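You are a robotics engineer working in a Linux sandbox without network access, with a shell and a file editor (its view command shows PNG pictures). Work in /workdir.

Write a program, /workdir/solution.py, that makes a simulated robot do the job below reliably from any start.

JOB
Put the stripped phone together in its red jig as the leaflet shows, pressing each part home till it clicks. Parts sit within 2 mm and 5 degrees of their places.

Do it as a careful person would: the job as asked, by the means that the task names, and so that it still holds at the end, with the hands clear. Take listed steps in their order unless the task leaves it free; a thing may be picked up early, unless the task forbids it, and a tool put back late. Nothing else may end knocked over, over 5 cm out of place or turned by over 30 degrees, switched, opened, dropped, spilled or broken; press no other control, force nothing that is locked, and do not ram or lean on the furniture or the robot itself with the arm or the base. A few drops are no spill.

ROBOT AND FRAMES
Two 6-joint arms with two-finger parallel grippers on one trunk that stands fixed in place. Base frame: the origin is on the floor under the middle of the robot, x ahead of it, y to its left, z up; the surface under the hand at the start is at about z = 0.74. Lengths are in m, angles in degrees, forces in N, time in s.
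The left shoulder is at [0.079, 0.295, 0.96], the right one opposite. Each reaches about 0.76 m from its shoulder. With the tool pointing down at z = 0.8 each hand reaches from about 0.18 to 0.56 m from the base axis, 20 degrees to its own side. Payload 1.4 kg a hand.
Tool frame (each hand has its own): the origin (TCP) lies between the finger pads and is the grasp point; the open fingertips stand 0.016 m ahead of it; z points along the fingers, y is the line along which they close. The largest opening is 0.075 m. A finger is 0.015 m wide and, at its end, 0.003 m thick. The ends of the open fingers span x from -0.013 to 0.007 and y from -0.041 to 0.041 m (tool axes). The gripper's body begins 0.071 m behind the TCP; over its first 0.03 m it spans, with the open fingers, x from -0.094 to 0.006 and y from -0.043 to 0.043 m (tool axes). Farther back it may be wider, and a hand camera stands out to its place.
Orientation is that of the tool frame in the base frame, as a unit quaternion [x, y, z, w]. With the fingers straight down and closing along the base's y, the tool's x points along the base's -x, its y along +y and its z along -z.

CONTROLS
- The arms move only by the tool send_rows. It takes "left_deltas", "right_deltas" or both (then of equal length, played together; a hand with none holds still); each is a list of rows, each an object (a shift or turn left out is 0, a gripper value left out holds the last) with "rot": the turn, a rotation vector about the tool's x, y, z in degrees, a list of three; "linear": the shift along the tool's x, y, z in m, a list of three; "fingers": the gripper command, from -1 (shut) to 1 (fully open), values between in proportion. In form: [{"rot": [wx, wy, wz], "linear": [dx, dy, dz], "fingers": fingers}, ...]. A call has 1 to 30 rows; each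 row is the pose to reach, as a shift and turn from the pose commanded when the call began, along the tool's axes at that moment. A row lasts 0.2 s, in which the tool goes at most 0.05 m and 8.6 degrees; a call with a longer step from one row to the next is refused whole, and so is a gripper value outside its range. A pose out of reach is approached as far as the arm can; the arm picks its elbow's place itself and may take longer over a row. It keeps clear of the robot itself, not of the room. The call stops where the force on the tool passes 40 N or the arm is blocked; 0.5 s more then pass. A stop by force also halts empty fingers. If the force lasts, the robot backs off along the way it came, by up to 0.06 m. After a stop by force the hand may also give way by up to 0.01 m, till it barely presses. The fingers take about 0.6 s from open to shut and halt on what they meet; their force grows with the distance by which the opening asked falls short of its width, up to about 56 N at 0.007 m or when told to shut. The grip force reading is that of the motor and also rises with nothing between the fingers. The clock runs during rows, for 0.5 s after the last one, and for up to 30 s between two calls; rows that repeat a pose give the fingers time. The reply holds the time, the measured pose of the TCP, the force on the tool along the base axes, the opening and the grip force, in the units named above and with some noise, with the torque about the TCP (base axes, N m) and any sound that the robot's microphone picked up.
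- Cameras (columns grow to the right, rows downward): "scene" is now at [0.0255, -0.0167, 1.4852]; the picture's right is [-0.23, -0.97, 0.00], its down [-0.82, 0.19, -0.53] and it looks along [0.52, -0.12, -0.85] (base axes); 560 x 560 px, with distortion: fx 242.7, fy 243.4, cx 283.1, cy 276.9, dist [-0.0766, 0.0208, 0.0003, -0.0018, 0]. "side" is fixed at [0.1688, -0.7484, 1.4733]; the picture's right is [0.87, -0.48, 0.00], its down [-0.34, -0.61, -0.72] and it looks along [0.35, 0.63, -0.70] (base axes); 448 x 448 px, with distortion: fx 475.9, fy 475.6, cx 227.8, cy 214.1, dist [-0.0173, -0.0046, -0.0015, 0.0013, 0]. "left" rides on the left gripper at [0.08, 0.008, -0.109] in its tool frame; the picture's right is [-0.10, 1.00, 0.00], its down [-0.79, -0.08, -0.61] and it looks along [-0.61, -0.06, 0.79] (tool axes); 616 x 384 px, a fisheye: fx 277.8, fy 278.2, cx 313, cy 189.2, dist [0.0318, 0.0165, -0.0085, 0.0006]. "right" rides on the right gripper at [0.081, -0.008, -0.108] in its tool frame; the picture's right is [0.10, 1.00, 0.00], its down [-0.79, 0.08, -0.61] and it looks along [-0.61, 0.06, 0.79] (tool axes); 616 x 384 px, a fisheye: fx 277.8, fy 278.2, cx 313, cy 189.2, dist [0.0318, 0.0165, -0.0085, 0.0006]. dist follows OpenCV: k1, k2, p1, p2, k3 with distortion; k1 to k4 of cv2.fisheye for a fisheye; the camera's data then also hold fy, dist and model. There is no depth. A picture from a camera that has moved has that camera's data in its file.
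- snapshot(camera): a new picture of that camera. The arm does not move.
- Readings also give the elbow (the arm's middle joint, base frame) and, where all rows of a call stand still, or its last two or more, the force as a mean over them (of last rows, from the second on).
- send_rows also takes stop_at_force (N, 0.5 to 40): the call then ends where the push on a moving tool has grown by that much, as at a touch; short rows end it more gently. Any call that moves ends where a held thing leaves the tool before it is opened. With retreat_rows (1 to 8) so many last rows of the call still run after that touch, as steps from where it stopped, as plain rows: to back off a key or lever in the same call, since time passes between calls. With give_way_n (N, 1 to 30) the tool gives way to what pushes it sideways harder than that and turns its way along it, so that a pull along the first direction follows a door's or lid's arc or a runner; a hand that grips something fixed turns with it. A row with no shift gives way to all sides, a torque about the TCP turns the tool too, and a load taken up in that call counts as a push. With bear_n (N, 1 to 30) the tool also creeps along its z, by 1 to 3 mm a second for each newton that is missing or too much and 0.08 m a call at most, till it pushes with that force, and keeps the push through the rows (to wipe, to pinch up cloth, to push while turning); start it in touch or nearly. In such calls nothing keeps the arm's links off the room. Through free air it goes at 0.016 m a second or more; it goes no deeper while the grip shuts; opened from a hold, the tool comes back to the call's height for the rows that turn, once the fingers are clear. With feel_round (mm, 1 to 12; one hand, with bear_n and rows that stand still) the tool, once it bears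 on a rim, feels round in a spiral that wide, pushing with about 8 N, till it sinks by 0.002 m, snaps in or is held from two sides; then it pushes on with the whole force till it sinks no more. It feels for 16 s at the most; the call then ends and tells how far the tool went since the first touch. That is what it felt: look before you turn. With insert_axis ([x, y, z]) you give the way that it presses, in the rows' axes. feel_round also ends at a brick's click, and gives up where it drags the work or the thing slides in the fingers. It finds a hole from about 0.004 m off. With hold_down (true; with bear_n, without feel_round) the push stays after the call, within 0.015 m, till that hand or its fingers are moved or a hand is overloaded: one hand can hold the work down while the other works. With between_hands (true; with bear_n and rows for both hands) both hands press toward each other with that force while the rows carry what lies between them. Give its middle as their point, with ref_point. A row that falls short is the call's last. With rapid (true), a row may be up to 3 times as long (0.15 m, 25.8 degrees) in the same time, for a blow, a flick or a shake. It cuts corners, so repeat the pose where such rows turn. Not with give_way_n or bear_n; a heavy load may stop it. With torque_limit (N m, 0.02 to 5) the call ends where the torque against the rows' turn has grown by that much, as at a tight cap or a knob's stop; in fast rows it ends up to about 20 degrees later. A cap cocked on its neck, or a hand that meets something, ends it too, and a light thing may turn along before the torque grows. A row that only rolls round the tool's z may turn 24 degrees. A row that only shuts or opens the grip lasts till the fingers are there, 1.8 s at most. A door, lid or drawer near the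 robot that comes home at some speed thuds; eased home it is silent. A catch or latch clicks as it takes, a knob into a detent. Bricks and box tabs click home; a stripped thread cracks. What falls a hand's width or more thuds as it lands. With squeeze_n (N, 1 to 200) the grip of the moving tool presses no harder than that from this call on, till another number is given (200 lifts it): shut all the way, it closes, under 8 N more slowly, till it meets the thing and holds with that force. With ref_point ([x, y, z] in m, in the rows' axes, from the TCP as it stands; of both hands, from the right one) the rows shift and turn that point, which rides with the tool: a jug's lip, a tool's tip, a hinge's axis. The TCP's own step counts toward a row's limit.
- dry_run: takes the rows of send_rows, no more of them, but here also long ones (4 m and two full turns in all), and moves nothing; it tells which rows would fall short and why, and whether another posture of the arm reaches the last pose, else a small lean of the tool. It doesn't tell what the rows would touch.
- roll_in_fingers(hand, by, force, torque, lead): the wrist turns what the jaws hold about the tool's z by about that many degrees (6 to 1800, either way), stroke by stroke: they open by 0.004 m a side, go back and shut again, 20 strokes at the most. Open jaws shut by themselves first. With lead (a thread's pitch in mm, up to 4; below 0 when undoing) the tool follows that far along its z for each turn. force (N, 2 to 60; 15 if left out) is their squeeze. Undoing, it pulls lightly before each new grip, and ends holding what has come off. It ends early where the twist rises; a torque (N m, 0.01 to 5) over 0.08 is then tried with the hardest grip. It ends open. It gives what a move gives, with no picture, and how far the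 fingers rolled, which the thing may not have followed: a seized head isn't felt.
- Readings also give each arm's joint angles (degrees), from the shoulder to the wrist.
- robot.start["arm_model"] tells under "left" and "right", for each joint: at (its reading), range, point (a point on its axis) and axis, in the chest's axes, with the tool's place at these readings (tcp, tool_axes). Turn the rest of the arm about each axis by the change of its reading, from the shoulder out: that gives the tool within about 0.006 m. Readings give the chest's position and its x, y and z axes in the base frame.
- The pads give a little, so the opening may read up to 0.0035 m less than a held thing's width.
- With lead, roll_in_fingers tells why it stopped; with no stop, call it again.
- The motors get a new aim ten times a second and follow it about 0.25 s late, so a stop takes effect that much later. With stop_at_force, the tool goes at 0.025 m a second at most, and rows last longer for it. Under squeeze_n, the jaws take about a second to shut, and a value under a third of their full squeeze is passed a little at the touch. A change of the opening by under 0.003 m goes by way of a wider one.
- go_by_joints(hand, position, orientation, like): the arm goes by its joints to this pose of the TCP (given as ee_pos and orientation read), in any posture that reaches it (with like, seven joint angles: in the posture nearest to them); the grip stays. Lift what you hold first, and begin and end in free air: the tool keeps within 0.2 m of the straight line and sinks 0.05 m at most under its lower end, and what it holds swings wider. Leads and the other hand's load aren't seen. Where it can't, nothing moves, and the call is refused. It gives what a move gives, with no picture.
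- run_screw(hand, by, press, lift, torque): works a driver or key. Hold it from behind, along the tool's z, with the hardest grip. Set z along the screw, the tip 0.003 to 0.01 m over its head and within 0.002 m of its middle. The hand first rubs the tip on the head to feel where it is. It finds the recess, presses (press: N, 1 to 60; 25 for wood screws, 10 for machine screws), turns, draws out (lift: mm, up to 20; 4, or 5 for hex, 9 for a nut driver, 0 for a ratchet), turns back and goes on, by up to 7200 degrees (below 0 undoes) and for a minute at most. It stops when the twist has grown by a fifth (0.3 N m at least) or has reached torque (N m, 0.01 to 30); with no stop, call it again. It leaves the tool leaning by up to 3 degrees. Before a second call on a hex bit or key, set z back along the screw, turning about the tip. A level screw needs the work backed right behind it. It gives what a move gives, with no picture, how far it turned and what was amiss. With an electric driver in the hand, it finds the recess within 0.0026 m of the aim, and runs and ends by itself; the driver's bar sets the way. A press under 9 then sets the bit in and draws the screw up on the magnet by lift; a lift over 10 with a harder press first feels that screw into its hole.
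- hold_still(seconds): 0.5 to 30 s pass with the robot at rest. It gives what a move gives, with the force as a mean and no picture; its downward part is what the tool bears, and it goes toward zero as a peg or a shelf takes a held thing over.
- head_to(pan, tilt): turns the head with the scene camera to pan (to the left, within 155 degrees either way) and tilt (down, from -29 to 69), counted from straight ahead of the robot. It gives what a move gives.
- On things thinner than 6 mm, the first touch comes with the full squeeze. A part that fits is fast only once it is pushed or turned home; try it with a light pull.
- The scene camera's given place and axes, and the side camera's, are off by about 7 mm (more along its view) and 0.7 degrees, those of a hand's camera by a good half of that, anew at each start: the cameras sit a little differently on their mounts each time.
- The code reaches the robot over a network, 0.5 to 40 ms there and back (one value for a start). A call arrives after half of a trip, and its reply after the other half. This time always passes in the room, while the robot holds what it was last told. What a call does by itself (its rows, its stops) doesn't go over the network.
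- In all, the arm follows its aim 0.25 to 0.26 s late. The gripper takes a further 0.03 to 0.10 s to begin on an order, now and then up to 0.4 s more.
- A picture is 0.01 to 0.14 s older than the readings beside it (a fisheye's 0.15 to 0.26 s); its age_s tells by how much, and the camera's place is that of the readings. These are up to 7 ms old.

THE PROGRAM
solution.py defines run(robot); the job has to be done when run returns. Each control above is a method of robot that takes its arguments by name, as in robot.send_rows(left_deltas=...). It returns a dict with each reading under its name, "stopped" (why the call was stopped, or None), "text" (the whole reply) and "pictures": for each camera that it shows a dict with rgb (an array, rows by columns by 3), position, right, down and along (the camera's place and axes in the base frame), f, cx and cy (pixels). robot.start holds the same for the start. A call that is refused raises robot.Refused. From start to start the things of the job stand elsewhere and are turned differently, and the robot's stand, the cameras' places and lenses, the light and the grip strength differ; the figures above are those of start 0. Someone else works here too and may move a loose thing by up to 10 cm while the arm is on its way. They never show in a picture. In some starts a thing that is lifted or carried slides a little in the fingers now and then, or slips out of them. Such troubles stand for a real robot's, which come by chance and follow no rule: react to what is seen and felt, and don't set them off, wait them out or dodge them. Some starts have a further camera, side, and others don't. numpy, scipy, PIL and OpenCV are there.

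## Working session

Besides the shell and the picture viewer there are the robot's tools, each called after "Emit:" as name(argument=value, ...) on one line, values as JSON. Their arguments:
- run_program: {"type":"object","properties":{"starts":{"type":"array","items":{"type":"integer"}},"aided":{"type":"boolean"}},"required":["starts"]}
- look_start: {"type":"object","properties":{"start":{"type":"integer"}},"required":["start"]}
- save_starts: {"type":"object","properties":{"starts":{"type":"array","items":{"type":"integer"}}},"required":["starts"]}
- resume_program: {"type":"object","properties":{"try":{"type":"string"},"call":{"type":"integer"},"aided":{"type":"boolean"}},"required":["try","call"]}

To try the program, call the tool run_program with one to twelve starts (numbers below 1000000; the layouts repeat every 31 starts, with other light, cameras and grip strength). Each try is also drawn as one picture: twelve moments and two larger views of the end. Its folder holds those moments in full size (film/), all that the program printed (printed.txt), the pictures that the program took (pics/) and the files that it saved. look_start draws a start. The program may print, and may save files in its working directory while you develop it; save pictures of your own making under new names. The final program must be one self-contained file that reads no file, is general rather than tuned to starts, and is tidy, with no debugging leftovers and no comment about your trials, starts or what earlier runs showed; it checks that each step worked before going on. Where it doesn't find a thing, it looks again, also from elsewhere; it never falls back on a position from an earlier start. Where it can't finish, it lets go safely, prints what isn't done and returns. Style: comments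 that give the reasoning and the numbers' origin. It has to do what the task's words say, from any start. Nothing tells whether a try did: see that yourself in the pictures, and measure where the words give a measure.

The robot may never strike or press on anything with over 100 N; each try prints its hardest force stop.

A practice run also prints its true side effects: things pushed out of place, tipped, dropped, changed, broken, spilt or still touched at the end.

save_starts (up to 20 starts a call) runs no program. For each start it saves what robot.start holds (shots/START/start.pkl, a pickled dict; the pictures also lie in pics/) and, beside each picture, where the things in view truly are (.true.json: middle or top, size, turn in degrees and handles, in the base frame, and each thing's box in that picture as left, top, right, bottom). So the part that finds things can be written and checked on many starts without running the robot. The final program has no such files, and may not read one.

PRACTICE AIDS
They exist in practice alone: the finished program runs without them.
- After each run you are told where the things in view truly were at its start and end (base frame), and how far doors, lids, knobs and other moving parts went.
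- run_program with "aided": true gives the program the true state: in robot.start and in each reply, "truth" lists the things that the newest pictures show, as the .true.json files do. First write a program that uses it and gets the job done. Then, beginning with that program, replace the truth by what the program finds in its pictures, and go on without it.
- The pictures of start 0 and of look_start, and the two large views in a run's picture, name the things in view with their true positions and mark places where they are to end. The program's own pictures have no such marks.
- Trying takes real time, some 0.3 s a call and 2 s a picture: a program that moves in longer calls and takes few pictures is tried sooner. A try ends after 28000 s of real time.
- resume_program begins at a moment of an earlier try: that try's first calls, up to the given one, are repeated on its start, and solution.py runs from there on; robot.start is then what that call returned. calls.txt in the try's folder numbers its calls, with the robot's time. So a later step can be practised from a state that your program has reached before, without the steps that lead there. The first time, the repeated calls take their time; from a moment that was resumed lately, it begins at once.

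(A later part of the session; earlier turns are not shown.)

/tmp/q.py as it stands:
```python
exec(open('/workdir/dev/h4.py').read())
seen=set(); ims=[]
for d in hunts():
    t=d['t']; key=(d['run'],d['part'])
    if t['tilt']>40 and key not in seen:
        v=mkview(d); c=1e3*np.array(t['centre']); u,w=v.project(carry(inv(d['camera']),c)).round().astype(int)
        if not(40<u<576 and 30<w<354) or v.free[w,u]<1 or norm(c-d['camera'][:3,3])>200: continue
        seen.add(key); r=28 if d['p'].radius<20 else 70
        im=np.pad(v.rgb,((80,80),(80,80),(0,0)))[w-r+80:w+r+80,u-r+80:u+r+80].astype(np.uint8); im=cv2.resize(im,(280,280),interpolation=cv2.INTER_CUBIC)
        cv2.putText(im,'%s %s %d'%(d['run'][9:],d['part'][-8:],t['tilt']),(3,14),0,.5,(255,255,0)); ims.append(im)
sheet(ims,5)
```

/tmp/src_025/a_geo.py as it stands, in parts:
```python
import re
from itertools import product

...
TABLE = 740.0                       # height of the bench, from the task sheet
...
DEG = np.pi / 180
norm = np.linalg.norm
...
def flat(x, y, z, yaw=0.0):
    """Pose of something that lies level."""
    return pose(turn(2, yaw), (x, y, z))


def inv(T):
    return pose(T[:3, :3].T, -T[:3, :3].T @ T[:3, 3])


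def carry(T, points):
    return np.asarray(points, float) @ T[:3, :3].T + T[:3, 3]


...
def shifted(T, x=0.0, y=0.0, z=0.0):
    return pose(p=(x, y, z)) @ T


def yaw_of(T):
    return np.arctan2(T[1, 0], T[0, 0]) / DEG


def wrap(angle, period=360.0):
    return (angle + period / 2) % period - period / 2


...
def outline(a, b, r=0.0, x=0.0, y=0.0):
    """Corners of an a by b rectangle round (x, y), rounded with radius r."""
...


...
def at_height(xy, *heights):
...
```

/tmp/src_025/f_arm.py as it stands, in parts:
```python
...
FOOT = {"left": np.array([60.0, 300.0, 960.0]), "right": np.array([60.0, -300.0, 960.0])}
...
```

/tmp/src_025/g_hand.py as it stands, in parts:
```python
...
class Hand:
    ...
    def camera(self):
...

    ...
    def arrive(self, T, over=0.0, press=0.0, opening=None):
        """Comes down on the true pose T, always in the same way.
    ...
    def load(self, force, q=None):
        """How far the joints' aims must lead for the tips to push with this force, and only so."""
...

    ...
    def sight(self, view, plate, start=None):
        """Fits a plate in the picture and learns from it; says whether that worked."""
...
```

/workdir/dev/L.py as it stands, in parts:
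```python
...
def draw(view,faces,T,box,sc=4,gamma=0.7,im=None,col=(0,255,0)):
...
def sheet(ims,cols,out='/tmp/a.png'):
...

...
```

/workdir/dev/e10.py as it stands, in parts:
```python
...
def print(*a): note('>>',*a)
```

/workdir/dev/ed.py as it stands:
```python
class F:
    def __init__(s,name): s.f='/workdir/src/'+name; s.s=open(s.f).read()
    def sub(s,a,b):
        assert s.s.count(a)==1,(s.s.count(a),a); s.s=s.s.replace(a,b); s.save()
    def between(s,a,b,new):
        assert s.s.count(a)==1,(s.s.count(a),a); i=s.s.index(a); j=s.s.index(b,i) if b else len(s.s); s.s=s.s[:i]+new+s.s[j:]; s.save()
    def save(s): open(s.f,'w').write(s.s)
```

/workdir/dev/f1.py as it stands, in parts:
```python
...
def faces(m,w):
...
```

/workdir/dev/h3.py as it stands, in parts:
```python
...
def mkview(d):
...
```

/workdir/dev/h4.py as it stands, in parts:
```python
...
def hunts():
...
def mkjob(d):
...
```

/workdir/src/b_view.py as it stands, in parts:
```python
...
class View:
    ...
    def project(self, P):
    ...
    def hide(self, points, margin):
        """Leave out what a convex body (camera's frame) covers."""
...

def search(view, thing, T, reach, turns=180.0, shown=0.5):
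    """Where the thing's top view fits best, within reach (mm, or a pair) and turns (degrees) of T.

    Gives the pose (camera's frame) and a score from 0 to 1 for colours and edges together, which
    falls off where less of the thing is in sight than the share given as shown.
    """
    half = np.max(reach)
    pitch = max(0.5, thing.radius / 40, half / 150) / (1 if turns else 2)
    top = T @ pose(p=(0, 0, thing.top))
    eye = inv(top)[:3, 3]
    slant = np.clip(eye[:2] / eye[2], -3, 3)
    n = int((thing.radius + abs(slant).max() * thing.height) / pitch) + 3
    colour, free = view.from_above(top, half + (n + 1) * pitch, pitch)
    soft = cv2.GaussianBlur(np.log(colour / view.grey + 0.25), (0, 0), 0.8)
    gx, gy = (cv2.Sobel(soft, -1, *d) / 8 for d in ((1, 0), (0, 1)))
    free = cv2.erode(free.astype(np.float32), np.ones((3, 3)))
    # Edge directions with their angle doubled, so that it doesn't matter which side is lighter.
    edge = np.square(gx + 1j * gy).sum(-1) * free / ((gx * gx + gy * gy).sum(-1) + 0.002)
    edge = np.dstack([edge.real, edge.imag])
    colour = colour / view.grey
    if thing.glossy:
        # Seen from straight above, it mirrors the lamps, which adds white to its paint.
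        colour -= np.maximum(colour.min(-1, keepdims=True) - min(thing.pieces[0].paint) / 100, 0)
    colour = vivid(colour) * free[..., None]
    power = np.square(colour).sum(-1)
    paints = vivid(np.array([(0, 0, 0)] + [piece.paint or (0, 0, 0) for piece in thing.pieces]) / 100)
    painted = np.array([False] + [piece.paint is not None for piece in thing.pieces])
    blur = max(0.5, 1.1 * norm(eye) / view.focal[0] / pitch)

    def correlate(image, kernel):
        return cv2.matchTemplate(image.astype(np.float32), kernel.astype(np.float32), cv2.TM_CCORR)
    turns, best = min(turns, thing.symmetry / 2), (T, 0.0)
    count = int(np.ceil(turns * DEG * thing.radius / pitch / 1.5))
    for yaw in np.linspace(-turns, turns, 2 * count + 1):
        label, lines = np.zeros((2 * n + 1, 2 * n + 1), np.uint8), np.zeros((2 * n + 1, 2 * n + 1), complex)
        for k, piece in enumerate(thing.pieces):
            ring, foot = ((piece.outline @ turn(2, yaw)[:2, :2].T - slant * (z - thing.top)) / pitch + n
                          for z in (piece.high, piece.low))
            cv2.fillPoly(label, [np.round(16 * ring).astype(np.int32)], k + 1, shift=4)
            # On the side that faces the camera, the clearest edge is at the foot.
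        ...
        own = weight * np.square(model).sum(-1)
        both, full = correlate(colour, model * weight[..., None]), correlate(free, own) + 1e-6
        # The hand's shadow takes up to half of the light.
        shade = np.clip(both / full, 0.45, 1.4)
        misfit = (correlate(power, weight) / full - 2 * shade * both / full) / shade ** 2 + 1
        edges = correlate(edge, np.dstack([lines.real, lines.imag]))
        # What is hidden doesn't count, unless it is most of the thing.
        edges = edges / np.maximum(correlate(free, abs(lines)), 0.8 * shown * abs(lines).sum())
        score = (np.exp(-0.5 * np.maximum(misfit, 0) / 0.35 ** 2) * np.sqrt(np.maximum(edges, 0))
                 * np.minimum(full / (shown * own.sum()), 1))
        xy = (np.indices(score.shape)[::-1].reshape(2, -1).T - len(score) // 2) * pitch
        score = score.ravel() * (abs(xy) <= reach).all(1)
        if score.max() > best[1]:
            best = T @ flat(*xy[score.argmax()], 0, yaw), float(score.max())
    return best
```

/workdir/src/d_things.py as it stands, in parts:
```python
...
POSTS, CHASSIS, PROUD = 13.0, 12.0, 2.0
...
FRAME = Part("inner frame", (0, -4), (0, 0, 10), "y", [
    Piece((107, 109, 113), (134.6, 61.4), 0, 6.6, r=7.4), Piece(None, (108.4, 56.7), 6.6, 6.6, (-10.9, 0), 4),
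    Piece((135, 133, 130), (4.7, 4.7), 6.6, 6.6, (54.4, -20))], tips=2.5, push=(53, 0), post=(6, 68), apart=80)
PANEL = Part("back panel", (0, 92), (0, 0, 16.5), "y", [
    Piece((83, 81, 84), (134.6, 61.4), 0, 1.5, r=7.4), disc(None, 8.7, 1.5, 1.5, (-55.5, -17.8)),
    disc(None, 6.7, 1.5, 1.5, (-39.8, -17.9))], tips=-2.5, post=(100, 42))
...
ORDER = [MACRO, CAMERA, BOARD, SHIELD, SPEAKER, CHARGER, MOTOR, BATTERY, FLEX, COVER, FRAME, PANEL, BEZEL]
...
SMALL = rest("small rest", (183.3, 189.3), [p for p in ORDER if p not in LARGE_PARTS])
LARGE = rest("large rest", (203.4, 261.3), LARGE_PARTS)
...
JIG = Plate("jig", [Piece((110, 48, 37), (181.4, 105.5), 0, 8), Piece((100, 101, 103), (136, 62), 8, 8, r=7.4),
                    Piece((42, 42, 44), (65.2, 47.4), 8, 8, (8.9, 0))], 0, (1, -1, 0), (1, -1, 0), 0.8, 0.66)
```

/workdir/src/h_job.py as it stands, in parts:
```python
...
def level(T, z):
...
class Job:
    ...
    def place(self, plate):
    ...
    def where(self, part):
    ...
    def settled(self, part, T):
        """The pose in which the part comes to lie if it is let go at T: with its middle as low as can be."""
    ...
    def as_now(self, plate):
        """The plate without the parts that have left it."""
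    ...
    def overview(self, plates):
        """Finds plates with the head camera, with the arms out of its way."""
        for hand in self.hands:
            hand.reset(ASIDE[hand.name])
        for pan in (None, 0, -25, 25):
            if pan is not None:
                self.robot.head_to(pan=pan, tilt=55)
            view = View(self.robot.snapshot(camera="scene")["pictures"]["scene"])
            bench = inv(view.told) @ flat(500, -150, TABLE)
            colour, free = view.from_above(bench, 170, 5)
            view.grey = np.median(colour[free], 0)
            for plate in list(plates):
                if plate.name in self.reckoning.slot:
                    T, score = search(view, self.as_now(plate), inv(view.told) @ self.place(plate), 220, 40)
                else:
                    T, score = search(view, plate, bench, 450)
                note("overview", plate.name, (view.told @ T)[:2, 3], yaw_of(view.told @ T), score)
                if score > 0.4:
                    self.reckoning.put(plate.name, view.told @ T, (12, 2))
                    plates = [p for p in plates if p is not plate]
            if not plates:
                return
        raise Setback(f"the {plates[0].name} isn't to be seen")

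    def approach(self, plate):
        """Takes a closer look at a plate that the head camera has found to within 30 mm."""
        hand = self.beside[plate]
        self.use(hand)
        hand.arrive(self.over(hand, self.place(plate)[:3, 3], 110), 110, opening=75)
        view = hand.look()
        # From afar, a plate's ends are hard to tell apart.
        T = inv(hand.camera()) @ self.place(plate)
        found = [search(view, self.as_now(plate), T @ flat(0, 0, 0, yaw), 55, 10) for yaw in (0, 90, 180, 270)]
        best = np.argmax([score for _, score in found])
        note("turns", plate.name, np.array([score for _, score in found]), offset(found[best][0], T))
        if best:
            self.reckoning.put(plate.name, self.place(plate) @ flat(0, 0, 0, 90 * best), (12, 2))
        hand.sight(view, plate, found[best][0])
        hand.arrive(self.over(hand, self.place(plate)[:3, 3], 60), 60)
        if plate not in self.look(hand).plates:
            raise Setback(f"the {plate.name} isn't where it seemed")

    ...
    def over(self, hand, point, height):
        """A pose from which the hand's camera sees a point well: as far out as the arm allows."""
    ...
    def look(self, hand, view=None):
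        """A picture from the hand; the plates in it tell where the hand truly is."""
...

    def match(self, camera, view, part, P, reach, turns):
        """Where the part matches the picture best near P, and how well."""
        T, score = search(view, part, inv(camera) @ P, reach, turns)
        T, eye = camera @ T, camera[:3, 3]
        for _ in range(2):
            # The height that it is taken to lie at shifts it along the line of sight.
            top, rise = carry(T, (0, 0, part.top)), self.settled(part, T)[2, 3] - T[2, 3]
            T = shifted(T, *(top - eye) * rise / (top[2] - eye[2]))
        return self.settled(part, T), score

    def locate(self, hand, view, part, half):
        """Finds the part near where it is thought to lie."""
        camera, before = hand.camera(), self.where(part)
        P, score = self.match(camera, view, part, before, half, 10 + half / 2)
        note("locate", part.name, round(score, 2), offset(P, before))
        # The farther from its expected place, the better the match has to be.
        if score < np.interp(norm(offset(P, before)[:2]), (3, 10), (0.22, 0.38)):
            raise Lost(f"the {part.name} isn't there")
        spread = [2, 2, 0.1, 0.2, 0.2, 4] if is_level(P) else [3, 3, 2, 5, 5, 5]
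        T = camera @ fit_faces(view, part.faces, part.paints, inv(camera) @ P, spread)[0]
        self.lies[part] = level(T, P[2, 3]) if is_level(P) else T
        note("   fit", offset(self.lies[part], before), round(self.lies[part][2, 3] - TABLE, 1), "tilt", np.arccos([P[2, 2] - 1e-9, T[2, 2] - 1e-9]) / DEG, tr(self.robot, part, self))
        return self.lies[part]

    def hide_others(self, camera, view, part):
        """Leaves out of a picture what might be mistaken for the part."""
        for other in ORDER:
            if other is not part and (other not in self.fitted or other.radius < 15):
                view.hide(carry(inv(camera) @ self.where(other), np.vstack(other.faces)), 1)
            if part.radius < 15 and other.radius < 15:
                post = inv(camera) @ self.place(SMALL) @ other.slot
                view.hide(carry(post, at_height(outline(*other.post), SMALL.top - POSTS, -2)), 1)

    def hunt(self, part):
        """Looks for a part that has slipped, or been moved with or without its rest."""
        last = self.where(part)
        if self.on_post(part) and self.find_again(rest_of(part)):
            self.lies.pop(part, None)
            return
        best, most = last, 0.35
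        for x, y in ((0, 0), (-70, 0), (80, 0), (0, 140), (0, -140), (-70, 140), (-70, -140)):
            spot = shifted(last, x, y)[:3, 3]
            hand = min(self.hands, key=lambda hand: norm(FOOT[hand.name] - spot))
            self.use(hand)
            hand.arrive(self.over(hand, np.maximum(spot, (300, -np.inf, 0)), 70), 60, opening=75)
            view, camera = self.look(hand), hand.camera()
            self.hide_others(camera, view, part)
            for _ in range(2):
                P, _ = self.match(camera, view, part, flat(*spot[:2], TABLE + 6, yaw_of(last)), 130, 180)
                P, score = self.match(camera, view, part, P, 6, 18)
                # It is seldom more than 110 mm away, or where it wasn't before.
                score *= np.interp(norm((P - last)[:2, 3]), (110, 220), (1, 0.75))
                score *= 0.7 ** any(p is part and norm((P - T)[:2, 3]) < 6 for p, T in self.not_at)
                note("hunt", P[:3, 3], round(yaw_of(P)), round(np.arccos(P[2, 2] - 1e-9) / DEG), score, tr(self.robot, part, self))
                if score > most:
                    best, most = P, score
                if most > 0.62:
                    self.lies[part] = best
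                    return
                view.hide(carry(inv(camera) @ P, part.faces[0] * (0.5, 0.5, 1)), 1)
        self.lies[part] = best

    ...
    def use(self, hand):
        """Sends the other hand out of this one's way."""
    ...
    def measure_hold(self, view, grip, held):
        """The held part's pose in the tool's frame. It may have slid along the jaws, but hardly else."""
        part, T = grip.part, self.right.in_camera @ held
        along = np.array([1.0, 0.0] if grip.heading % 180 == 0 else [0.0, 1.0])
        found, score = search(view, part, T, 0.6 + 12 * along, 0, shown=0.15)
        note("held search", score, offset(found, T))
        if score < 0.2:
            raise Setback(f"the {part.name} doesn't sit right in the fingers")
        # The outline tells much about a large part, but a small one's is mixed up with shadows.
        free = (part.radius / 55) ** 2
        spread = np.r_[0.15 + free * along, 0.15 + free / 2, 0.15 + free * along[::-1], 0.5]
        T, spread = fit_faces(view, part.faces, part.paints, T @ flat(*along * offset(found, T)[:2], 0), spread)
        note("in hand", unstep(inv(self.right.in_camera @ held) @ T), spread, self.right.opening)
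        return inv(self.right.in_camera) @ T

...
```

View /tmp/a.png

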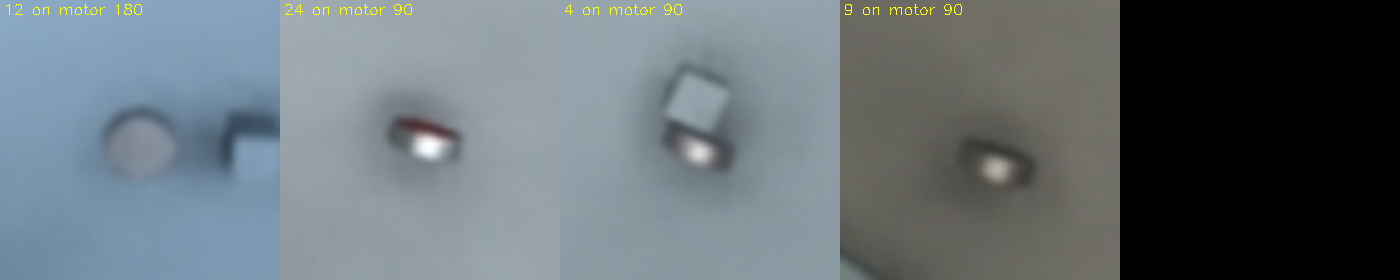

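```bash
cd /workdir; sed -i 's/>200: continue/>270 or d["part"]=="vibration motor": continue/' /tmp/q.py; python3 /tmp/q.py
```

```text
(no output)
```

View /tmp/a.png

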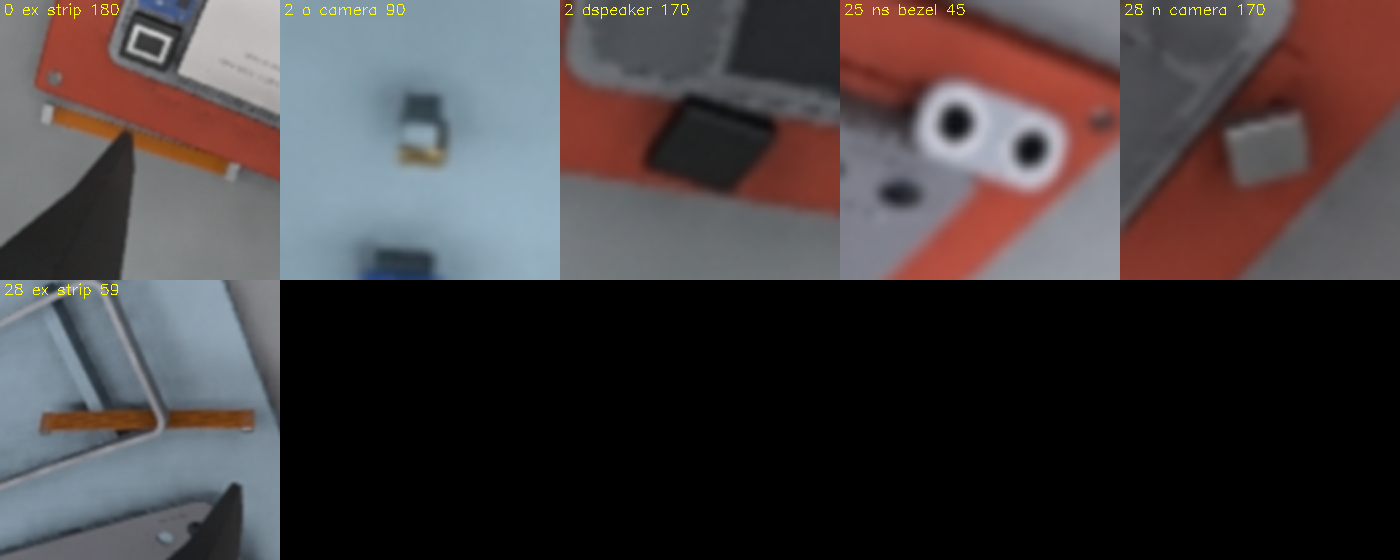

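```bash
cd /workdir; python3 - <<'E'
exec(open('/workdir/dev/ed.py').read())
f=F('h_job.py')
f.between('''    def hide_others(self, camera, view, part):''','''    def hunt(self, part):''','''    def hide_others(self, camera, view, part):
        """Leaves out of a picture what might be mistaken for the part, or for its edges."""
        for other in ORDER:
            if other is not part and (other not in self.fitted or other.radius < 15):
                view.hide(carry(inv(camera) @ self.where(other), np.vstack(other.faces)), 1)
            if part.radius < 15 and other.radius < 15:
                post = inv(camera) @ self.place(SMALL) @ other.slot
                view.hide(carry(post, at_height(outline(*other.post), SMALL.top - POSTS, -2)), 1)
        walls = [(p.size, self.place(p), 0, p.top) for p in (JIG, SMALL, LARGE)]
        if part not in (FRAME, PANEL):
            walls.append((PANEL.size, self.place(JIG), JIG.top, CHASSIS))
        for size, T, low, high in walls:
            for k in range(4):
                view.hide(carry(inv(camera) @ T, at_height(outline(*size)[[k - 1, k]], low, high)), 1)

    def candidates(self, camera, view, part, around):
        """The two likeliest poses of the part within 130 mm of a place, each with its score."""
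        self.hide_others(camera, view, part)
        for _ in range(2):
            P, _ = self.match(camera, view, part, level(around, TABLE + 6), 130, 180)
            P, score = self.match(camera, view, part, P, 6, 18)
            yield P, score
            view.hide(carry(inv(camera) @ P, part.faces[0] * (0.5, 0.5, 1)), 1)

''')
f.between('''            spot = shifted(last, x, y)[:3, 3]''','''                # It is seldom more''','''            spot = shifted(last, x, y)[:3, 3]
            hand = min(self.hands, key=lambda hand: norm(FOOT[hand.name] - spot))
            self.use(hand)
            hand.arrive(self.over(hand, np.maximum(spot, (300, -np.inf, 0)), 70), 60, opening=75)
            view = self.look(hand)
            for P, score in self.candidates(hand.camera(), view, part, shifted(last, x, y)):
''')
f.sub('''                view.hide(carry(inv(camera) @ P, part.faces[0] * (0.5, 0.5, 1)), 1)
        self.lies[part] = best''','''        self.lies[part] = best''')
E
cat > dev/h5.py <<'E'
exec(open('/workdir/dev/h4.py').read())
import collections; cnt=collections.Counter(); par=int(sys.argv[1]); k=0
for d in hunts():
    t=d['t']; key=(d['run'],d['part'],t['tilt']>40); p=d['p']
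    if t['tilt']>40 and not (d['first'] and cnt[key]<1): continue
    if cnt[key]>=2 or (sys.argv[2:] and not any(a in d['part'] for a in sys.argv[2:])): continue
    cnt[key]+=1; k+=1
    if k%2!=par: continue
    out=d['tip'][:2]-FOOT[d['hand']][:2]; c=1e3*np.array(t['centre']); spot=d['tip'][:2]-30*out/norm(out)
    if d['first'] and norm(out)>435: spot=c[:2]+(15,-10)
    job=mkjob(d); v=mkview(d); t0=time.time(); s=''
    u,w=v.project(carry(inv(d['camera']),c)).round().astype(int); vis=0<u<616 and 0<w<384 and v.free[w,u]>0 and abs(c[:2]-spot).max()<130
    for P,sc in job.candidates(d['camera'],v,p,flat(*spot,740,-90)):
        e=norm(P[:2,3]-c[:2]); s+=' | %s %.2f'%('TRUE' if e<12 else 'false',sc)+(' e%.0f y%.0f z%.0f t%.0f'%(e,wrap(yaw_of(P)-t['yaw'],p.symmetry or 1),P[2,3]-740,np.arccos(min(1,P[2,2]))/DEG) if e<12 else ' (%.0f,%.0f)'%tuple((P-job.place(JIG))[:2,3]) if sc>.3 else '')
    print(d['run'][9:],d['i'],d['part'][-7:],'t%d z%d'%(t['tilt'],t['foot_top_z'][0]*1e3-740),'' if vis else 'UNSEEN',s,flush=True)
E
export OMP_NUM_THREADS=1 OPENBLAS_NUM_THREADS=1; (python3 dev/h5.py 0 > /tmp/h0.txt 2>&1 &); timeout 570 python3 dev/h5.py 1 > /tmp/h1.txt 2>&1; cat /tmp/h0.txt /tmp/h1.txt | sort -k3,3 -k1,1n -k2,2n
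```

```text
0 41  camera t0 z0   | TRUE 0.57 e0 y3 z0 t0 | TRUE 0.16 e3 y-7 z0 t0
0 43  camera t0 z0   | TRUE 0.59 e1 y4 z0 t0 | false 0.23
0 113  camera t0 z5   | TRUE 0.70 e1 y3 z4 t0 | false 0.19
2 33  camera t0 z13   | false 0.25 | false 0.23
2 35  camera t0 z13 UNSEEN  | false 0.28 | false 0.15
2 73  camera t90 z5   | false 0.25 | TRUE 0.14 e6 y-14 z4 t0
4 73  camera t0 z0   | TRUE 0.46 e0 y2 z0 t0 | TRUE 0.36 e2 y7 z0 t0
4 75  camera t0 z0   | TRUE 0.63 e2 y2 z0 t0 | TRUE 0.39 e6 y-20 z0 t0
12 35  camera t0 z0   | TRUE 0.34 e1 y4 z0 t0 | false 0.25
12 37  camera t0 z0   | TRUE 0.66 e2 y-2 z0 t0 | TRUE 0.11 e4 y-13 z0 t0
12 89  camera t0 z0   | TRUE 0.71 e1 y-0 z0 t0 | TRUE 0.37 e3 y-0 z0 t0
14 38  camera t0 z0   | TRUE 0.58 e2 y-2 z0 t0 | TRUE 0.15 e2 y-20 z0 t0
14 40  camera t0 z0   | TRUE 0.61 e2 y-2 z0 t0 | false 0.19
19 37  camera t0 z5   | TRUE 0.65 e1 y-4 z4 t0 | false 0.24
19 39  camera t0 z5   | TRUE 0.61 e2 y-9 z4 t0 | false 0.26
19 90  camera t0 z8   | TRUE 0.74 e1 y3 z8 t0 | false 0.30
25 35  camera t0 z0   | TRUE 0.55 e3 y1 z0 t0 | TRUE 0.12 e6 y41 z0 t0
25 37  camera t0 z0   | TRUE 0.46 e2 y-21 z0 t0 | false 0.17
28 41  camera t0 z0   | TRUE 0.18 e1 y-3 z0 t0 | false 0.10
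28 43  camera t0 z0   | TRUE 0.55 e1 y9 z0 t0 | false 0.21
28 117  camera t170 z8   | false 0.27 | false 0.28
0 188  shield t0 z14   | TRUE 0.89 e2 y-0 z12 t0 | false 0.41 (31,-10)
2 288  shield t0 z0   | TRUE 0.81 e0 y-1 z0 t0 | false 0.49 (-48,27)
2 300  shield t0 z0   | TRUE 0.80 e1 y-1 z0 t0 | false 0.47 (-49,-19)
4 143  shield t0 z5 UNSEEN  | TRUE 0.75 e2 y-89 z4 t0 | false 0.51 (-49,-26)
9 118  shield t0 z5   | TRUE 0.83 e5 y-1 z4 t0 | false 0.51 (-10,88)
14 157  shield t90 z5 UNSEEN  | false 0.07 | false 0.07
14 181  shield t36 z5   | false 0.57 (-50,20) | TRUE 0.59 e1 y-1 z9 t34
14 183  shield t36 z5 UNSEEN  | false 0.56 (-50,38) | false 0.59 (-50,24)
19 158  shield t0 z0   | TRUE 0.86 e1 y1 z0 t0 | false 0.48 (-48,-2)
25 152  shield t0 z13   | false 0.18 | TRUE 0.08 e2 y-84 z13 t0
25 154  shield t0 z13 UNSEEN  | false 0.06 | false 0.06
28 288  shield t8 z13   | TRUE 0.54 e4 y87 z12 t0 | false 0.44 (-47,-25)
12 421 battery t13 z0   | TRUE 0.90 e1 y-0 z7 t13 | TRUE 0.89 e1 y-0 z7 t13
24 367 battery t0 z12   | TRUE 0.90 e2 y0 z12 t0 | TRUE 0.88 e2 y0 z12 t0
25 357 battery t14 z0   | TRUE 0.85 e1 y2 z8 t14 | false 0.42 (8,-169)
0 395 d cover t16 z0   | TRUE 0.51 e1 y2 z10 t10 | false 0.34 (-6,42)
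14 531 d cover t6 z8   | TRUE 0.24 e5 y21 z11 t11 | false 0.35 (-8,52)
14 533 d cover t6 z8   | TRUE 0.27 e3 y2 z12 t11 | TRUE 0.17 e11 y4 z11 t10
19 321 d cover t0 z0   | TRUE 0.82 e0 y0 z0 t0 | TRUE 0.84 e0 y2 z0 t0
2 495 g board t0 z0   | TRUE 0.68 e1 y-2 z0 t0 | TRUE 0.41 e3 y-2 z0 t0
4 221 g board t163 z0   | false 0.39 (-23,34) | false 0.34 (17,39)
14 249 g board t180 z5   | false 0.49 (-25,34) | false 0.42 (19,33)
19 223 g board t0 z0   | TRUE 0.77 e1 y1 z0 t0 | false 0.44 (-24,33)
25 290 g board t0 z0   | TRUE 0.72 e3 y-1 z0 t0 | TRUE 0.47 e3 y-1 z0 t0
28 387 g board t0 z0   | TRUE 0.71 e2 y-1 z0 t0 | TRUE 0.44 e1 y-1 z0 t0
2 672 k panel t19 z0 UNSEEN  | false 0.71 (-38,-193) | false 0.60 (64,14)
4 699 k panel t17 z0   | TRUE 0.82 e2 y1 z11 t17 | TRUE 0.78 e2 y1 z10 t17
12 571 k panel t6 z0   | TRUE 0.80 e1 y0 z7 t6 | false 0.59 (6,-288)
14 857 k panel t1 z14   | TRUE 0.66 e3 y180 z15 t2 | false 0.48 (-9,-22)
19 387 k panel t0 z17   | TRUE 0.87 e1 y0 z16 t1 | false 0.66 (-89,-24)
24 536 k panel t4 z5   | TRUE 0.87 e1 y-1 z7 t4 | false 0.79 (-29,-122)
24 552 k panel t4 z5   | TRUE 0.91 e1 y-1 z6 t4 | false 0.78 (-30,-127)
0 147 n board t0 z5   | TRUE 0.66 e0 y3 z4 t0 | TRUE 0.66 e0 y3 z4 t0
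0 285 n motor t0 z5   | TRUE 0.78 e1 y-0 z4 t0 | TRUE 0.12 e3 y-0 z4 t0
4 106 n board t0 z13   | TRUE 0.74 e1 y-2 z13 t0 | TRUE 0.73 e0 y-2 z13 t0
4 380 n motor t90 z5   | false 0.07 | false 0.04
9 88 n board t0 z0   | TRUE 0.69 e5 y-1 z0 t0 | TRUE 0.67 e5 y0 z0 t0
9 238 n motor t90 z-2   | false 0.34 (-50,93) | false 0.27
12 268 n motor t180 z5   | TRUE 0.12 e0 y0 z4 t0 | TRUE 0.11 e2 y0 z4 t0
14 102 n board t0 z0 UNSEEN  | TRUE 0.36 e4 y91 z0 t0 | TRUE 0.36 e1 y91 z0 t0
14 104 n board t0 z0   | TRUE 0.69 e1 y0 z0 t0 | TRUE 0.70 e2 y0 z0 t0
24 89 n board t0 z0   | TRUE 0.73 e0 y0 z0 t0 | TRUE 0.73 e0 y0 z0 t0
24 221 n motor t90 z-2   | false 0.20 | false 0.24
25 325 n motor t0 z5   | TRUE 0.82 e5 y-0 z4 t0 | false 0.27
28 425 n motor t0 z5   | TRUE 0.82 e1 y0 z4 t0 | TRUE 0.14 e1 y0 z4 t0
4 650 r frame t2 z15   | TRUE 0.84 e0 y1 z16 t1 | TRUE 0.84 e0 y1 z16 t1
14 694 r frame t0 z0 UNSEEN  | TRUE 0.84 e2 y1 z0 t0 | TRUE 0.84 e2 y1 z0 t0
24 469 r frame t7 z9   | false 0.63 (9,-117) | false 0.63 (9,-117)
24 503 r frame t7 z9 UNSEEN  | false 0.59 (5,-44) | false 0.60 (5,-44)
0 489 s bezel t0 z8 UNSEEN  | false 0.30 | false 0.29
0 491 s bezel t0 z8 UNSEEN  | false 0.27 | false 0.29
2 750 s bezel t0 z17   | TRUE 0.68 e2 y-4 z20 t0 | TRUE 0.38 e9 y-70 z16 t0
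2 860 s bezel t0 z17   | TRUE 0.93 e2 y-0 z20 t0 | TRUE 0.48 e2 y-5 z20 t0
4 750 s bezel t0 z0   | TRUE 0.87 e0 y1 z0 t0 | TRUE 0.76 e1 y2 z0 t0
4 752 s bezel t0 z0   | TRUE 0.80 e1 y-1 z0 t0 | TRUE 0.56 e1 y2 z0 t0
9 604 s bezel t25 z0   | TRUE 0.79 e0 y-4 z5 t22 | false 0.45 (25,-34)
12 616 s bezel t0 z0   | TRUE 0.80 e0 y0 z0 t0 | TRUE 0.49 e0 y0 z0 t0
14 930 s bezel t0 z0   | TRUE 0.83 e1 y1 z0 t0 | TRUE 0.67 e1 y1 z0 t0
19 416 s bezel t0 z0   | TRUE 0.87 e1 y-0 z0 t0 | TRUE 0.72 e1 y2 z0 t0
19 455 s bezel t11 z16   | false 0.58 (-5,42) | false 0.43 (29,-64)
25 541 s bezel t45 z8   | TRUE 0.72 e4 y-2 z8 t0 | false 0.37 (-80,134)
25 557 s bezel t0 z8   | TRUE 0.78 e1 y-1 z8 t0 | false 0.38 (-1,61)
25 559 s bezel t0 z8   | TRUE 0.79 e2 y-1 z8 t0 | false 0.39 (-93,143)
2 335 speaker t170 z8   | false 0.38 (-78,-169) | false 0.45 (15,33)
24 155 speaker t0 z0   | TRUE 0.88 e1 y0 z0 t0 | false 0.47 (-24,34)
25 252 speaker t0 z12   | false 0.34 (-27,-51) | false 0.38 (0,-51)
25 254 speaker t0 z12 UNSEEN  | false 0.34 (-27,-52) | false 0.35 (-23,-48)
0 349 x strip t180 z0   | TRUE 0.63 e7 y6 z6 t9 | false 0.34 (8,19)
2 572 x strip t0 z5   | TRUE 0.74 e5 y-0 z4 t0 | TRUE 0.64 e5 y-0 z4 t0
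9 417 x strip t5 z5   | TRUE 0.90 e3 y3 z8 t6 | false 0.48 (41,3)
12 466 x strip t10 z0   | TRUE 0.72 e2 y-2 z8 t12 | TRUE 0.60 e2 y-2 z8 t12
24 390 x strip t0 z13   | TRUE 0.63 e1 y1 z14 t0 | TRUE 0.44 e5 y-8 z14 t1
28 506 x strip t59 z5   | TRUE 0.46 e6 y4 z20 t0 | TRUE 0.25 e7 y0 z20 t0
```

```bash
cd /workdir; cat > dev/h6.py <<'E'
exec(open('/workdir/dev/h4.py').read())
want=[tuple(a.split(':')) for a in sys.argv[1:]]; ims=[]
for d in hunts():
    if (d['run'][9:],str(d['i'])) not in want: continue
    t=d['t']; p=d['p']
    out=d['tip'][:2]-FOOT[d['hand']][:2]; c=1e3*np.array(t['centre']); spot=d['tip'][:2]-30*out/norm(out)
    if d['first'] and norm(out)>435: spot=c[:2]+(15,-10)
    job=mkjob(d); v=mkview(d); im=None; s=d['run'][9:]+' %d'%d['i']
    for k,(P,sc) in enumerate(job.candidates(d['camera'],v,p,flat(*spot,740,-90))):
        if im is None: free=v.free.copy()
        im=draw(v,p.faces[1:2] or p.faces,inv(d['camera'])@P,(0,0,616,384),1,im=im,col=[(0,255,0),(255,255,0),(0,255,255),(255,0,255)][k]); s+=' %.2f'%sc
    im[free<.5]=(im[free<.5]*0.7+(60,0,0)).clip(0,255); cv2.putText(im,s,(5,20),0,.6,(255,255,0)); ims.append(im)
    cv2.circle(im,tuple(v.project(carry(inv(d['camera']),c)).round().astype(int).tolist()),2,(0,0,255),-1)
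sheet(ims,2)
E
python3 dev/h6.py 2:672 24:536 19:387 24:469 25:152 25:252
```

```text
(no output)
```

View /tmp/a.png

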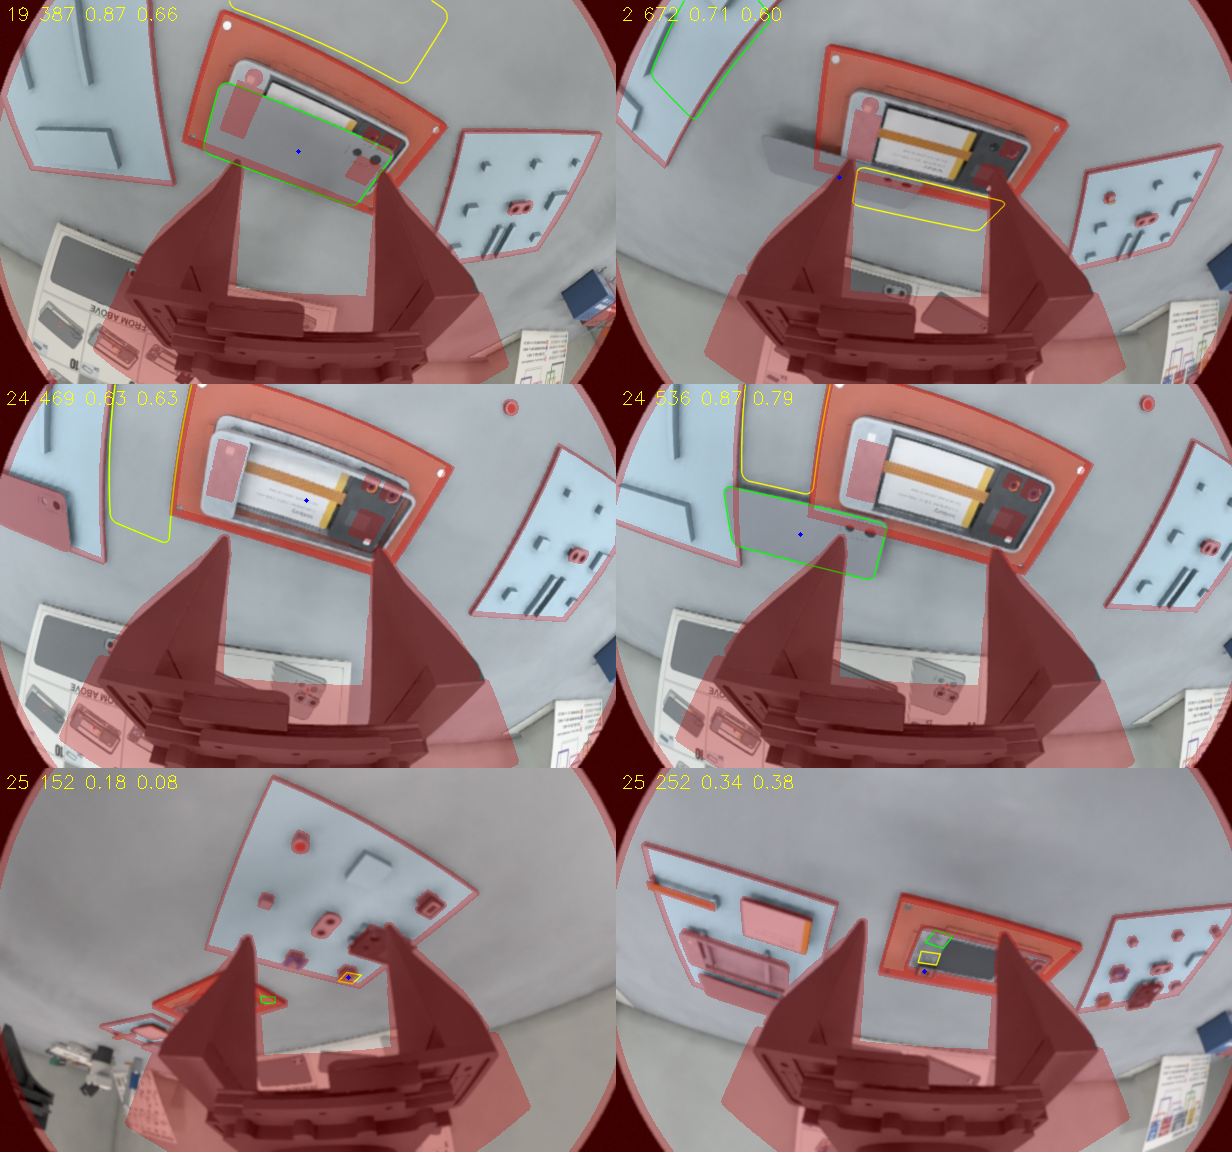

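```bash
cd /workdir; python3 - <<'E'
exec(open('/workdir/dev/ed.py').read())
f=F('b_view.py')
f.sub('''def search(view, thing, T, reach, turns=180.0, shown=0.5):
    """Where the thing's top view fits best, within reach (mm, or a pair) and turns (degrees) of T.

    Gives the pose (camera's frame) and a score from 0 to 1 for colours and edges together, which
    falls off where less of the thing is in sight than the share given as shown.
''','''def search(view, thing, T, reach, turns=180.0, shown=0.5):
    """Where the thing's top view fits, within reach (mm, or a pair) and turns (degrees) of T.

    Yields poses (camera's frame), the best first, each with a score from 0 to 1 for colours and
    edges together. This falls off where less of the thing is in sight than the share shown.
''')
f.sub('''    turns, best = min(turns, thing.symmetry / 2), (T, 0.0)''','''    turns, best, best_yaw = min(turns, thing.symmetry / 2), 0.0, 0.0''')
f.between('''        xy = (np.indices(score.shape)''','''\0''' if 0 else None,'''        best, best_yaw = np.maximum(score, best), np.where(score > best, yaw, best_yaw)
    xy = (np.indices(best.shape)[::-1].reshape(2, -1).T - len(best) // 2) * pitch
    best = best.ravel() * (abs(xy) <= reach).all(1)
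    while True:
        k = best.argmax()
        yield T @ flat(*xy[k], 0, best_yaw.flat[k]) if best[k] else T, float(best[k])
        best[norm(xy - xy[k], axis=1) < 0.7 * thing.radius + 3] = 0


''')
f=F('h_job.py')
f.sub('''T, score = search(view, self.as_now(plate), inv(view.told) @ self.place(plate), 220, 40)''','''T, score = next(search(view, self.as_now(plate), inv(view.told) @ self.place(plate), 220, 40))''')
f.sub('''T, score = search(view, plate, bench, 450)''','''T, score = next(search(view, plate, bench, 450))''')
f.sub('''found = [search(view, self.as_now(plate), T @ flat(0, 0, 0, yaw), 55, 10) for yaw in (0, 90, 180, 270)]''','''found = [next(search(view, self.as_now(plate), T @ flat(0, 0, 0, yaw), 55, 10)) for yaw in (0, 90, 180, 270)]''')
f.sub('''found, score = search(view, part, T, 0.6 + 12 * along, 0, shown=0.15)''','''found, score = next(search(view, part, T, 0.6 + 12 * along, 0, shown=0.15))''')
f.between('''    def match(self, camera, view, part, P, reach, turns):''','''    def locate(''','''    def matches(self, camera, view, part, P, reach, turns):
        """Where the part matches the picture near P, and how well; the best first."""
        for T, score in search(view, part, inv(camera) @ P, reach, turns):
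            T, eye = camera @ T, camera[:3, 3]
            for _ in range(2):
                # The height that it is taken to lie at shifts it along the line of sight.
                top, rise = carry(T, (0, 0, part.top)), self.settled(part, T)[2, 3] - T[2, 3]
                T = shifted(T, *(top - eye) * rise / (top[2] - eye[2]))
            yield self.settled(part, T), score

''')
f.sub('''P, score = self.match(camera, view, part, before, half, 10 + half / 2)''','''P, score = next(self.matches(camera, view, part, before, half, 10 + half / 2))''')
f.between('''    def candidates(self''','''    def hunt(''','''    def candidates(self, camera, view, part, around):
        """The likeliest poses of the part, close to its last and within 130 mm of a place, with their scores."""
        yield next(self.matches(camera, view, part, self.where(part), 15, 25))
        self.hide_others(camera, view, part)
        for P, _ in islice(self.matches(camera, view, part, level(around, TABLE + 6), 130, 180), 4):
            yield next(self.matches(camera, view, part, P, 6, 18))

''')
f=F('a_geo.py'); f.sub('from itertools import product','from itertools import islice, product')
E
cat > dev/h5.py <<'E'
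exec(open('/workdir/dev/h4.py').read())
import collections; cnt=collections.Counter(); par=int(sys.argv[1]); k=0; OUT=[]
for d in hunts():
    t=d['t']; key=(d['run'],d['part'],t['tilt']>40); p=d['p']
    if t['tilt']>40 and not (d['first'] and cnt[key]<1): continue
    if cnt[key]>=2 or (sys.argv[2:] and not any(a in d['part'] for a in sys.argv[2:])): continue
    cnt[key]+=1; k+=1
    if k%2!=par: continue
    out=d['tip'][:2]-FOOT[d['hand']][:2]; c=1e3*np.array(t['centre']); spot=d['tip'][:2]-30*out/norm(out)
    if d['first'] and norm(out)>435: spot=c[:2]+(8,-5)
    job=mkjob(d); v=mkview(d); t0=time.time(); s=''; job.lies[p]=job.settled(p,flat(*spot,740,-90))
    u,w=v.project(carry(inv(d['camera']),c)).round().astype(int); vis=0<u<616 and 0<w<384 and v.free[w,u]>0 and abs(c[:2]-spot).max()<130
    C=[]
    for P,sc in job.candidates(d['camera'],v,p,flat(*spot,740,-90)):
        e=norm(P[:2,3]-c[:2]); ok=e<10 and abs(wrap(yaw_of(P)-t['yaw'],p.symmetry or 1))<25; C.append((P,sc,ok,e))
    OUT.append((d['run'],d['i'],vis,C))
pickle.dump(OUT,open('/tmp/cand%d.pkl'%par,'wb'))
E
export OMP_NUM_THREADS=1 OPENBLAS_NUM_THREADS=1; (python3 dev/h5.py 0 > /tmp/h0.txt 2>&1 &); time timeout 570 python3 dev/h5.py 1 > /tmp/h1.txt 2>&1; sleep 20; cat /tmp/h0.txt /tmp/h1.txt; ls -la /tmp/cand*
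```

```text
-rw-r--r-- 1 agent agent 48358 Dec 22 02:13 /tmp/cand1.pkl
real	3m44.111s
user	3m38.480s
sys	0m1.265s
```

```bash
cd /workdir; sleep 45; ls /tmp/cand*; cat > dev/h7.py <<'E'
exec(open('/workdir/dev/h4.py').read())
import collections
src=open('/workdir/src/b_view.py').read(); src=src[src.index('def search('):]
def variant(dog,c0,power,sig=0.35):
    s=src.replace("(0, 0), 0.8)\n","(0, 0), 0.8)\n"+("    soft = soft - cv2.GaussianBlur(soft, (0, 0), %g)\n"%dog if dog else "")).replace('+ 0.002)','+ %g)'%c0).replace('np.sqrt(np.maximum(edges, 0))','np.maximum(edges, 0) ** %g'%power).replace('0.35 ** 2','%g ** 2'%sig)
    G=dict(globals()); exec(s,G); return G['search']
V={a:variant(*eval(a)) for a in sys.argv[1:]}
CA={(r,i):(vis,C) for k in (0,1) for r,i,vis,C in pickle.load(open('/tmp/cand%d.pkl'%k,'rb'))}
R=collections.defaultdict(list)
for d in hunts():
    if (d['run'],d['i']) not in CA: continue
    vis,C=CA[d['run'],d['i']]; p=d['p']; job=mkjob(d); v0=mkview(d); v=mkview(d); job.hide_others(d['camera'],v,p)
    for k,(P,sc,ok,e) in enumerate(C):
        if not ok and e<p.radius*0.8: continue
        if ok and d['t']['tilt']>40: continue
        R[p.name].append((d['run'][9:],d['i'],k,ok,[next(f(v if k else v0,p,inv(d['camera'])@P,3,5))[1] for f in V.values()]))
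pickle.dump(R,open('/tmp/R.pkl','wb'))
for j,a in enumerate(V):
    print('==',a); allT=[]; allF=[]
    for p,r in R.items():
        T=collections.defaultdict(float); Fa=collections.defaultdict(float)
        for run,i,k,ok,s in r:
            D=T if ok else Fa; D[run,i]=max(D[run,i],s[j])
        t=np.sort(list(T.values())); f=np.sort(list(Fa.values()))[::-1]; allT+=list(t); allF+=list(f)
        if len(V)<4: print('  %-8s'%p[-8:],'T',(t[:4]*100).astype(int),'med %d'%(100*np.median(t)),' F',(f[:4]*100).astype(int))
    allT,allF=np.array(allT),np.array(allF); print('  AUC %.4f'%np.mean(allT[:,None]>allF),'T pct',np.percentile(allT,[5,10,25,50]).round(2),'F pct',np.percentile(allF,[50,75,90,95,100]).round(2))
E
export OMP_NUM_THREADS=1 OPENBLAS_NUM_THREADS=1; time python3 dev/h7.py 0,0.002,0.5 0,0.002,1 3,0.002,0.5 3,0.001,0.5 2,0.001,0.5 3,0.002,1 0,0.005,0.5 3,0.002,0.5,0.28 3,0.002,0.75,0.45
```

```text
/tmp/cand0.pkl
/tmp/cand1.pkl
== 0,0.002,0.5
  AUC 0.9374 T pct [0.46 0.54 0.65 0.77] F pct [0.32 0.5  0.59 0.62 0.78]
== 0,0.002,1
  AUC 0.9575 T pct [0.34 0.4  0.51 0.66] F pct [0.18 0.31 0.41 0.43 0.64]
== 3,0.002,0.5
  AUC 0.9174 T pct [0.36 0.45 0.55 0.68] F pct [0.28 0.44 0.55 0.57 0.7 ]
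== 3,0.001,0.5
  AUC 0.9235 T pct [0.39 0.48 0.59 0.72] F pct [0.31 0.47 0.58 0.61 0.72]
== 2,0.001,0.5
  AUC 0.9087 T pct [0.34 0.41 0.53 0.66] F pct [0.27 0.43 0.54 0.57 0.7 ]
== 3,0.002,1
  AUC 0.9310 T pct [0.21 0.27 0.4  0.5 ] F pct [0.13 0.23 0.34 0.38 0.54]
== 0,0.005,0.5
  AUC 0.9374 T pct [0.43 0.49 0.61 0.72] F pct [0.3  0.46 0.55 0.57 0.73]
== 3,0.002,0.5,0.28
  AUC 0.9028 T pct [0.27 0.36 0.48 0.64] F pct [0.21 0.4  0.51 0.55 0.68]
== 3,0.002,0.75,0.45
  AUC 0.9308 T pct [0.32 0.38 0.52 0.61] F pct [0.24 0.34 0.45 0.5  0.63]
real	4m53.538s
user	4m46.663s
sys	0m0.516s
```

```bash
cd /workdir; cat > /tmp/q.py <<'E'
import pickle,numpy as np,collections
R=pickle.load(open('/tmp/R.pkl','rb')); j=1
CA={(r[9:],i):(vis,C) for k in (0,1) for r,i,vis,C in pickle.load(open('/tmp/cand%d.pkl'%k,'rb'))}
for p,r in R.items():
    V=collections.defaultdict(list)
    for run,i,k,ok,s in r: V[run,i].append((k,ok,s[j]))
    out=[]
    for key,c in V.items():
        t=max([s for k,ok,s in c if ok],default=0); f=max([(s,k) for k,ok,s in c if not ok],default=(0,0))
        out.append('%s%d/%d%s'%(('[%s:%d%s]'%(*key,'' if CA[key][0] else 'U') if t<f[0]+.1 else ''),t*100,f[0]*100,'n' if f[1]==0 else ''))
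    print('%-8s'%p[-8:],' '.join(out))
E
python3 /tmp/q.py
```

```text
o camera 48/8 48/15 29/15 56/10 51/0n 51/10 57/16 51/14 [2:33]0/40n [2:35U]0/19 [2:73]0/18 43/1n 36/9 [28:41]13/6 45/12
n camera 56/18 64/15 63/15 [28:117]0/14 38/12 45/9
in board 50/20 [14:102U]0/5 54/15 59/16 56/12 52/12
r shield 81/35 [14:157U]0/2 [14:181]50/40 [14:183U]0/38 78/29 68/30 66/27 40/3 [25:154U]0/3 46/23 [4:143U]0/31 73/34
on motor 66/0 [12:268]0/2 [24:221]0/8n 71/11 75/3 [4:380]0/2 [9:238]0/22
ex strip [0:349]0/24 63/40 68/5 63/24 [28:506]0/4 88/34
rd cover 51/21 27/13 19/3 72/10 77/15
ns bezel [0:489U]0/15 [0:491U]0/13 69/7 70/14 78/15 [19:455]0/41n 81/17 91/16 [25:541]0/31 72/27 74/21 78/16 68/40 73/25 67/29
battery  83/44 85/27 73/24 86/33
ck panel 59/41 67/28 72/44 [2:672U]39/55 74/59 83/64 68/42
ng board [14:249]0/33 66/29 56/13 59/3 60/30 [4:221]0/22 66/25
er frame 71/23 71/40 [24:503U]0/32 74/38
dspeaker [2:335]0/33 79/25 36/18 [25:254U]0/16
```

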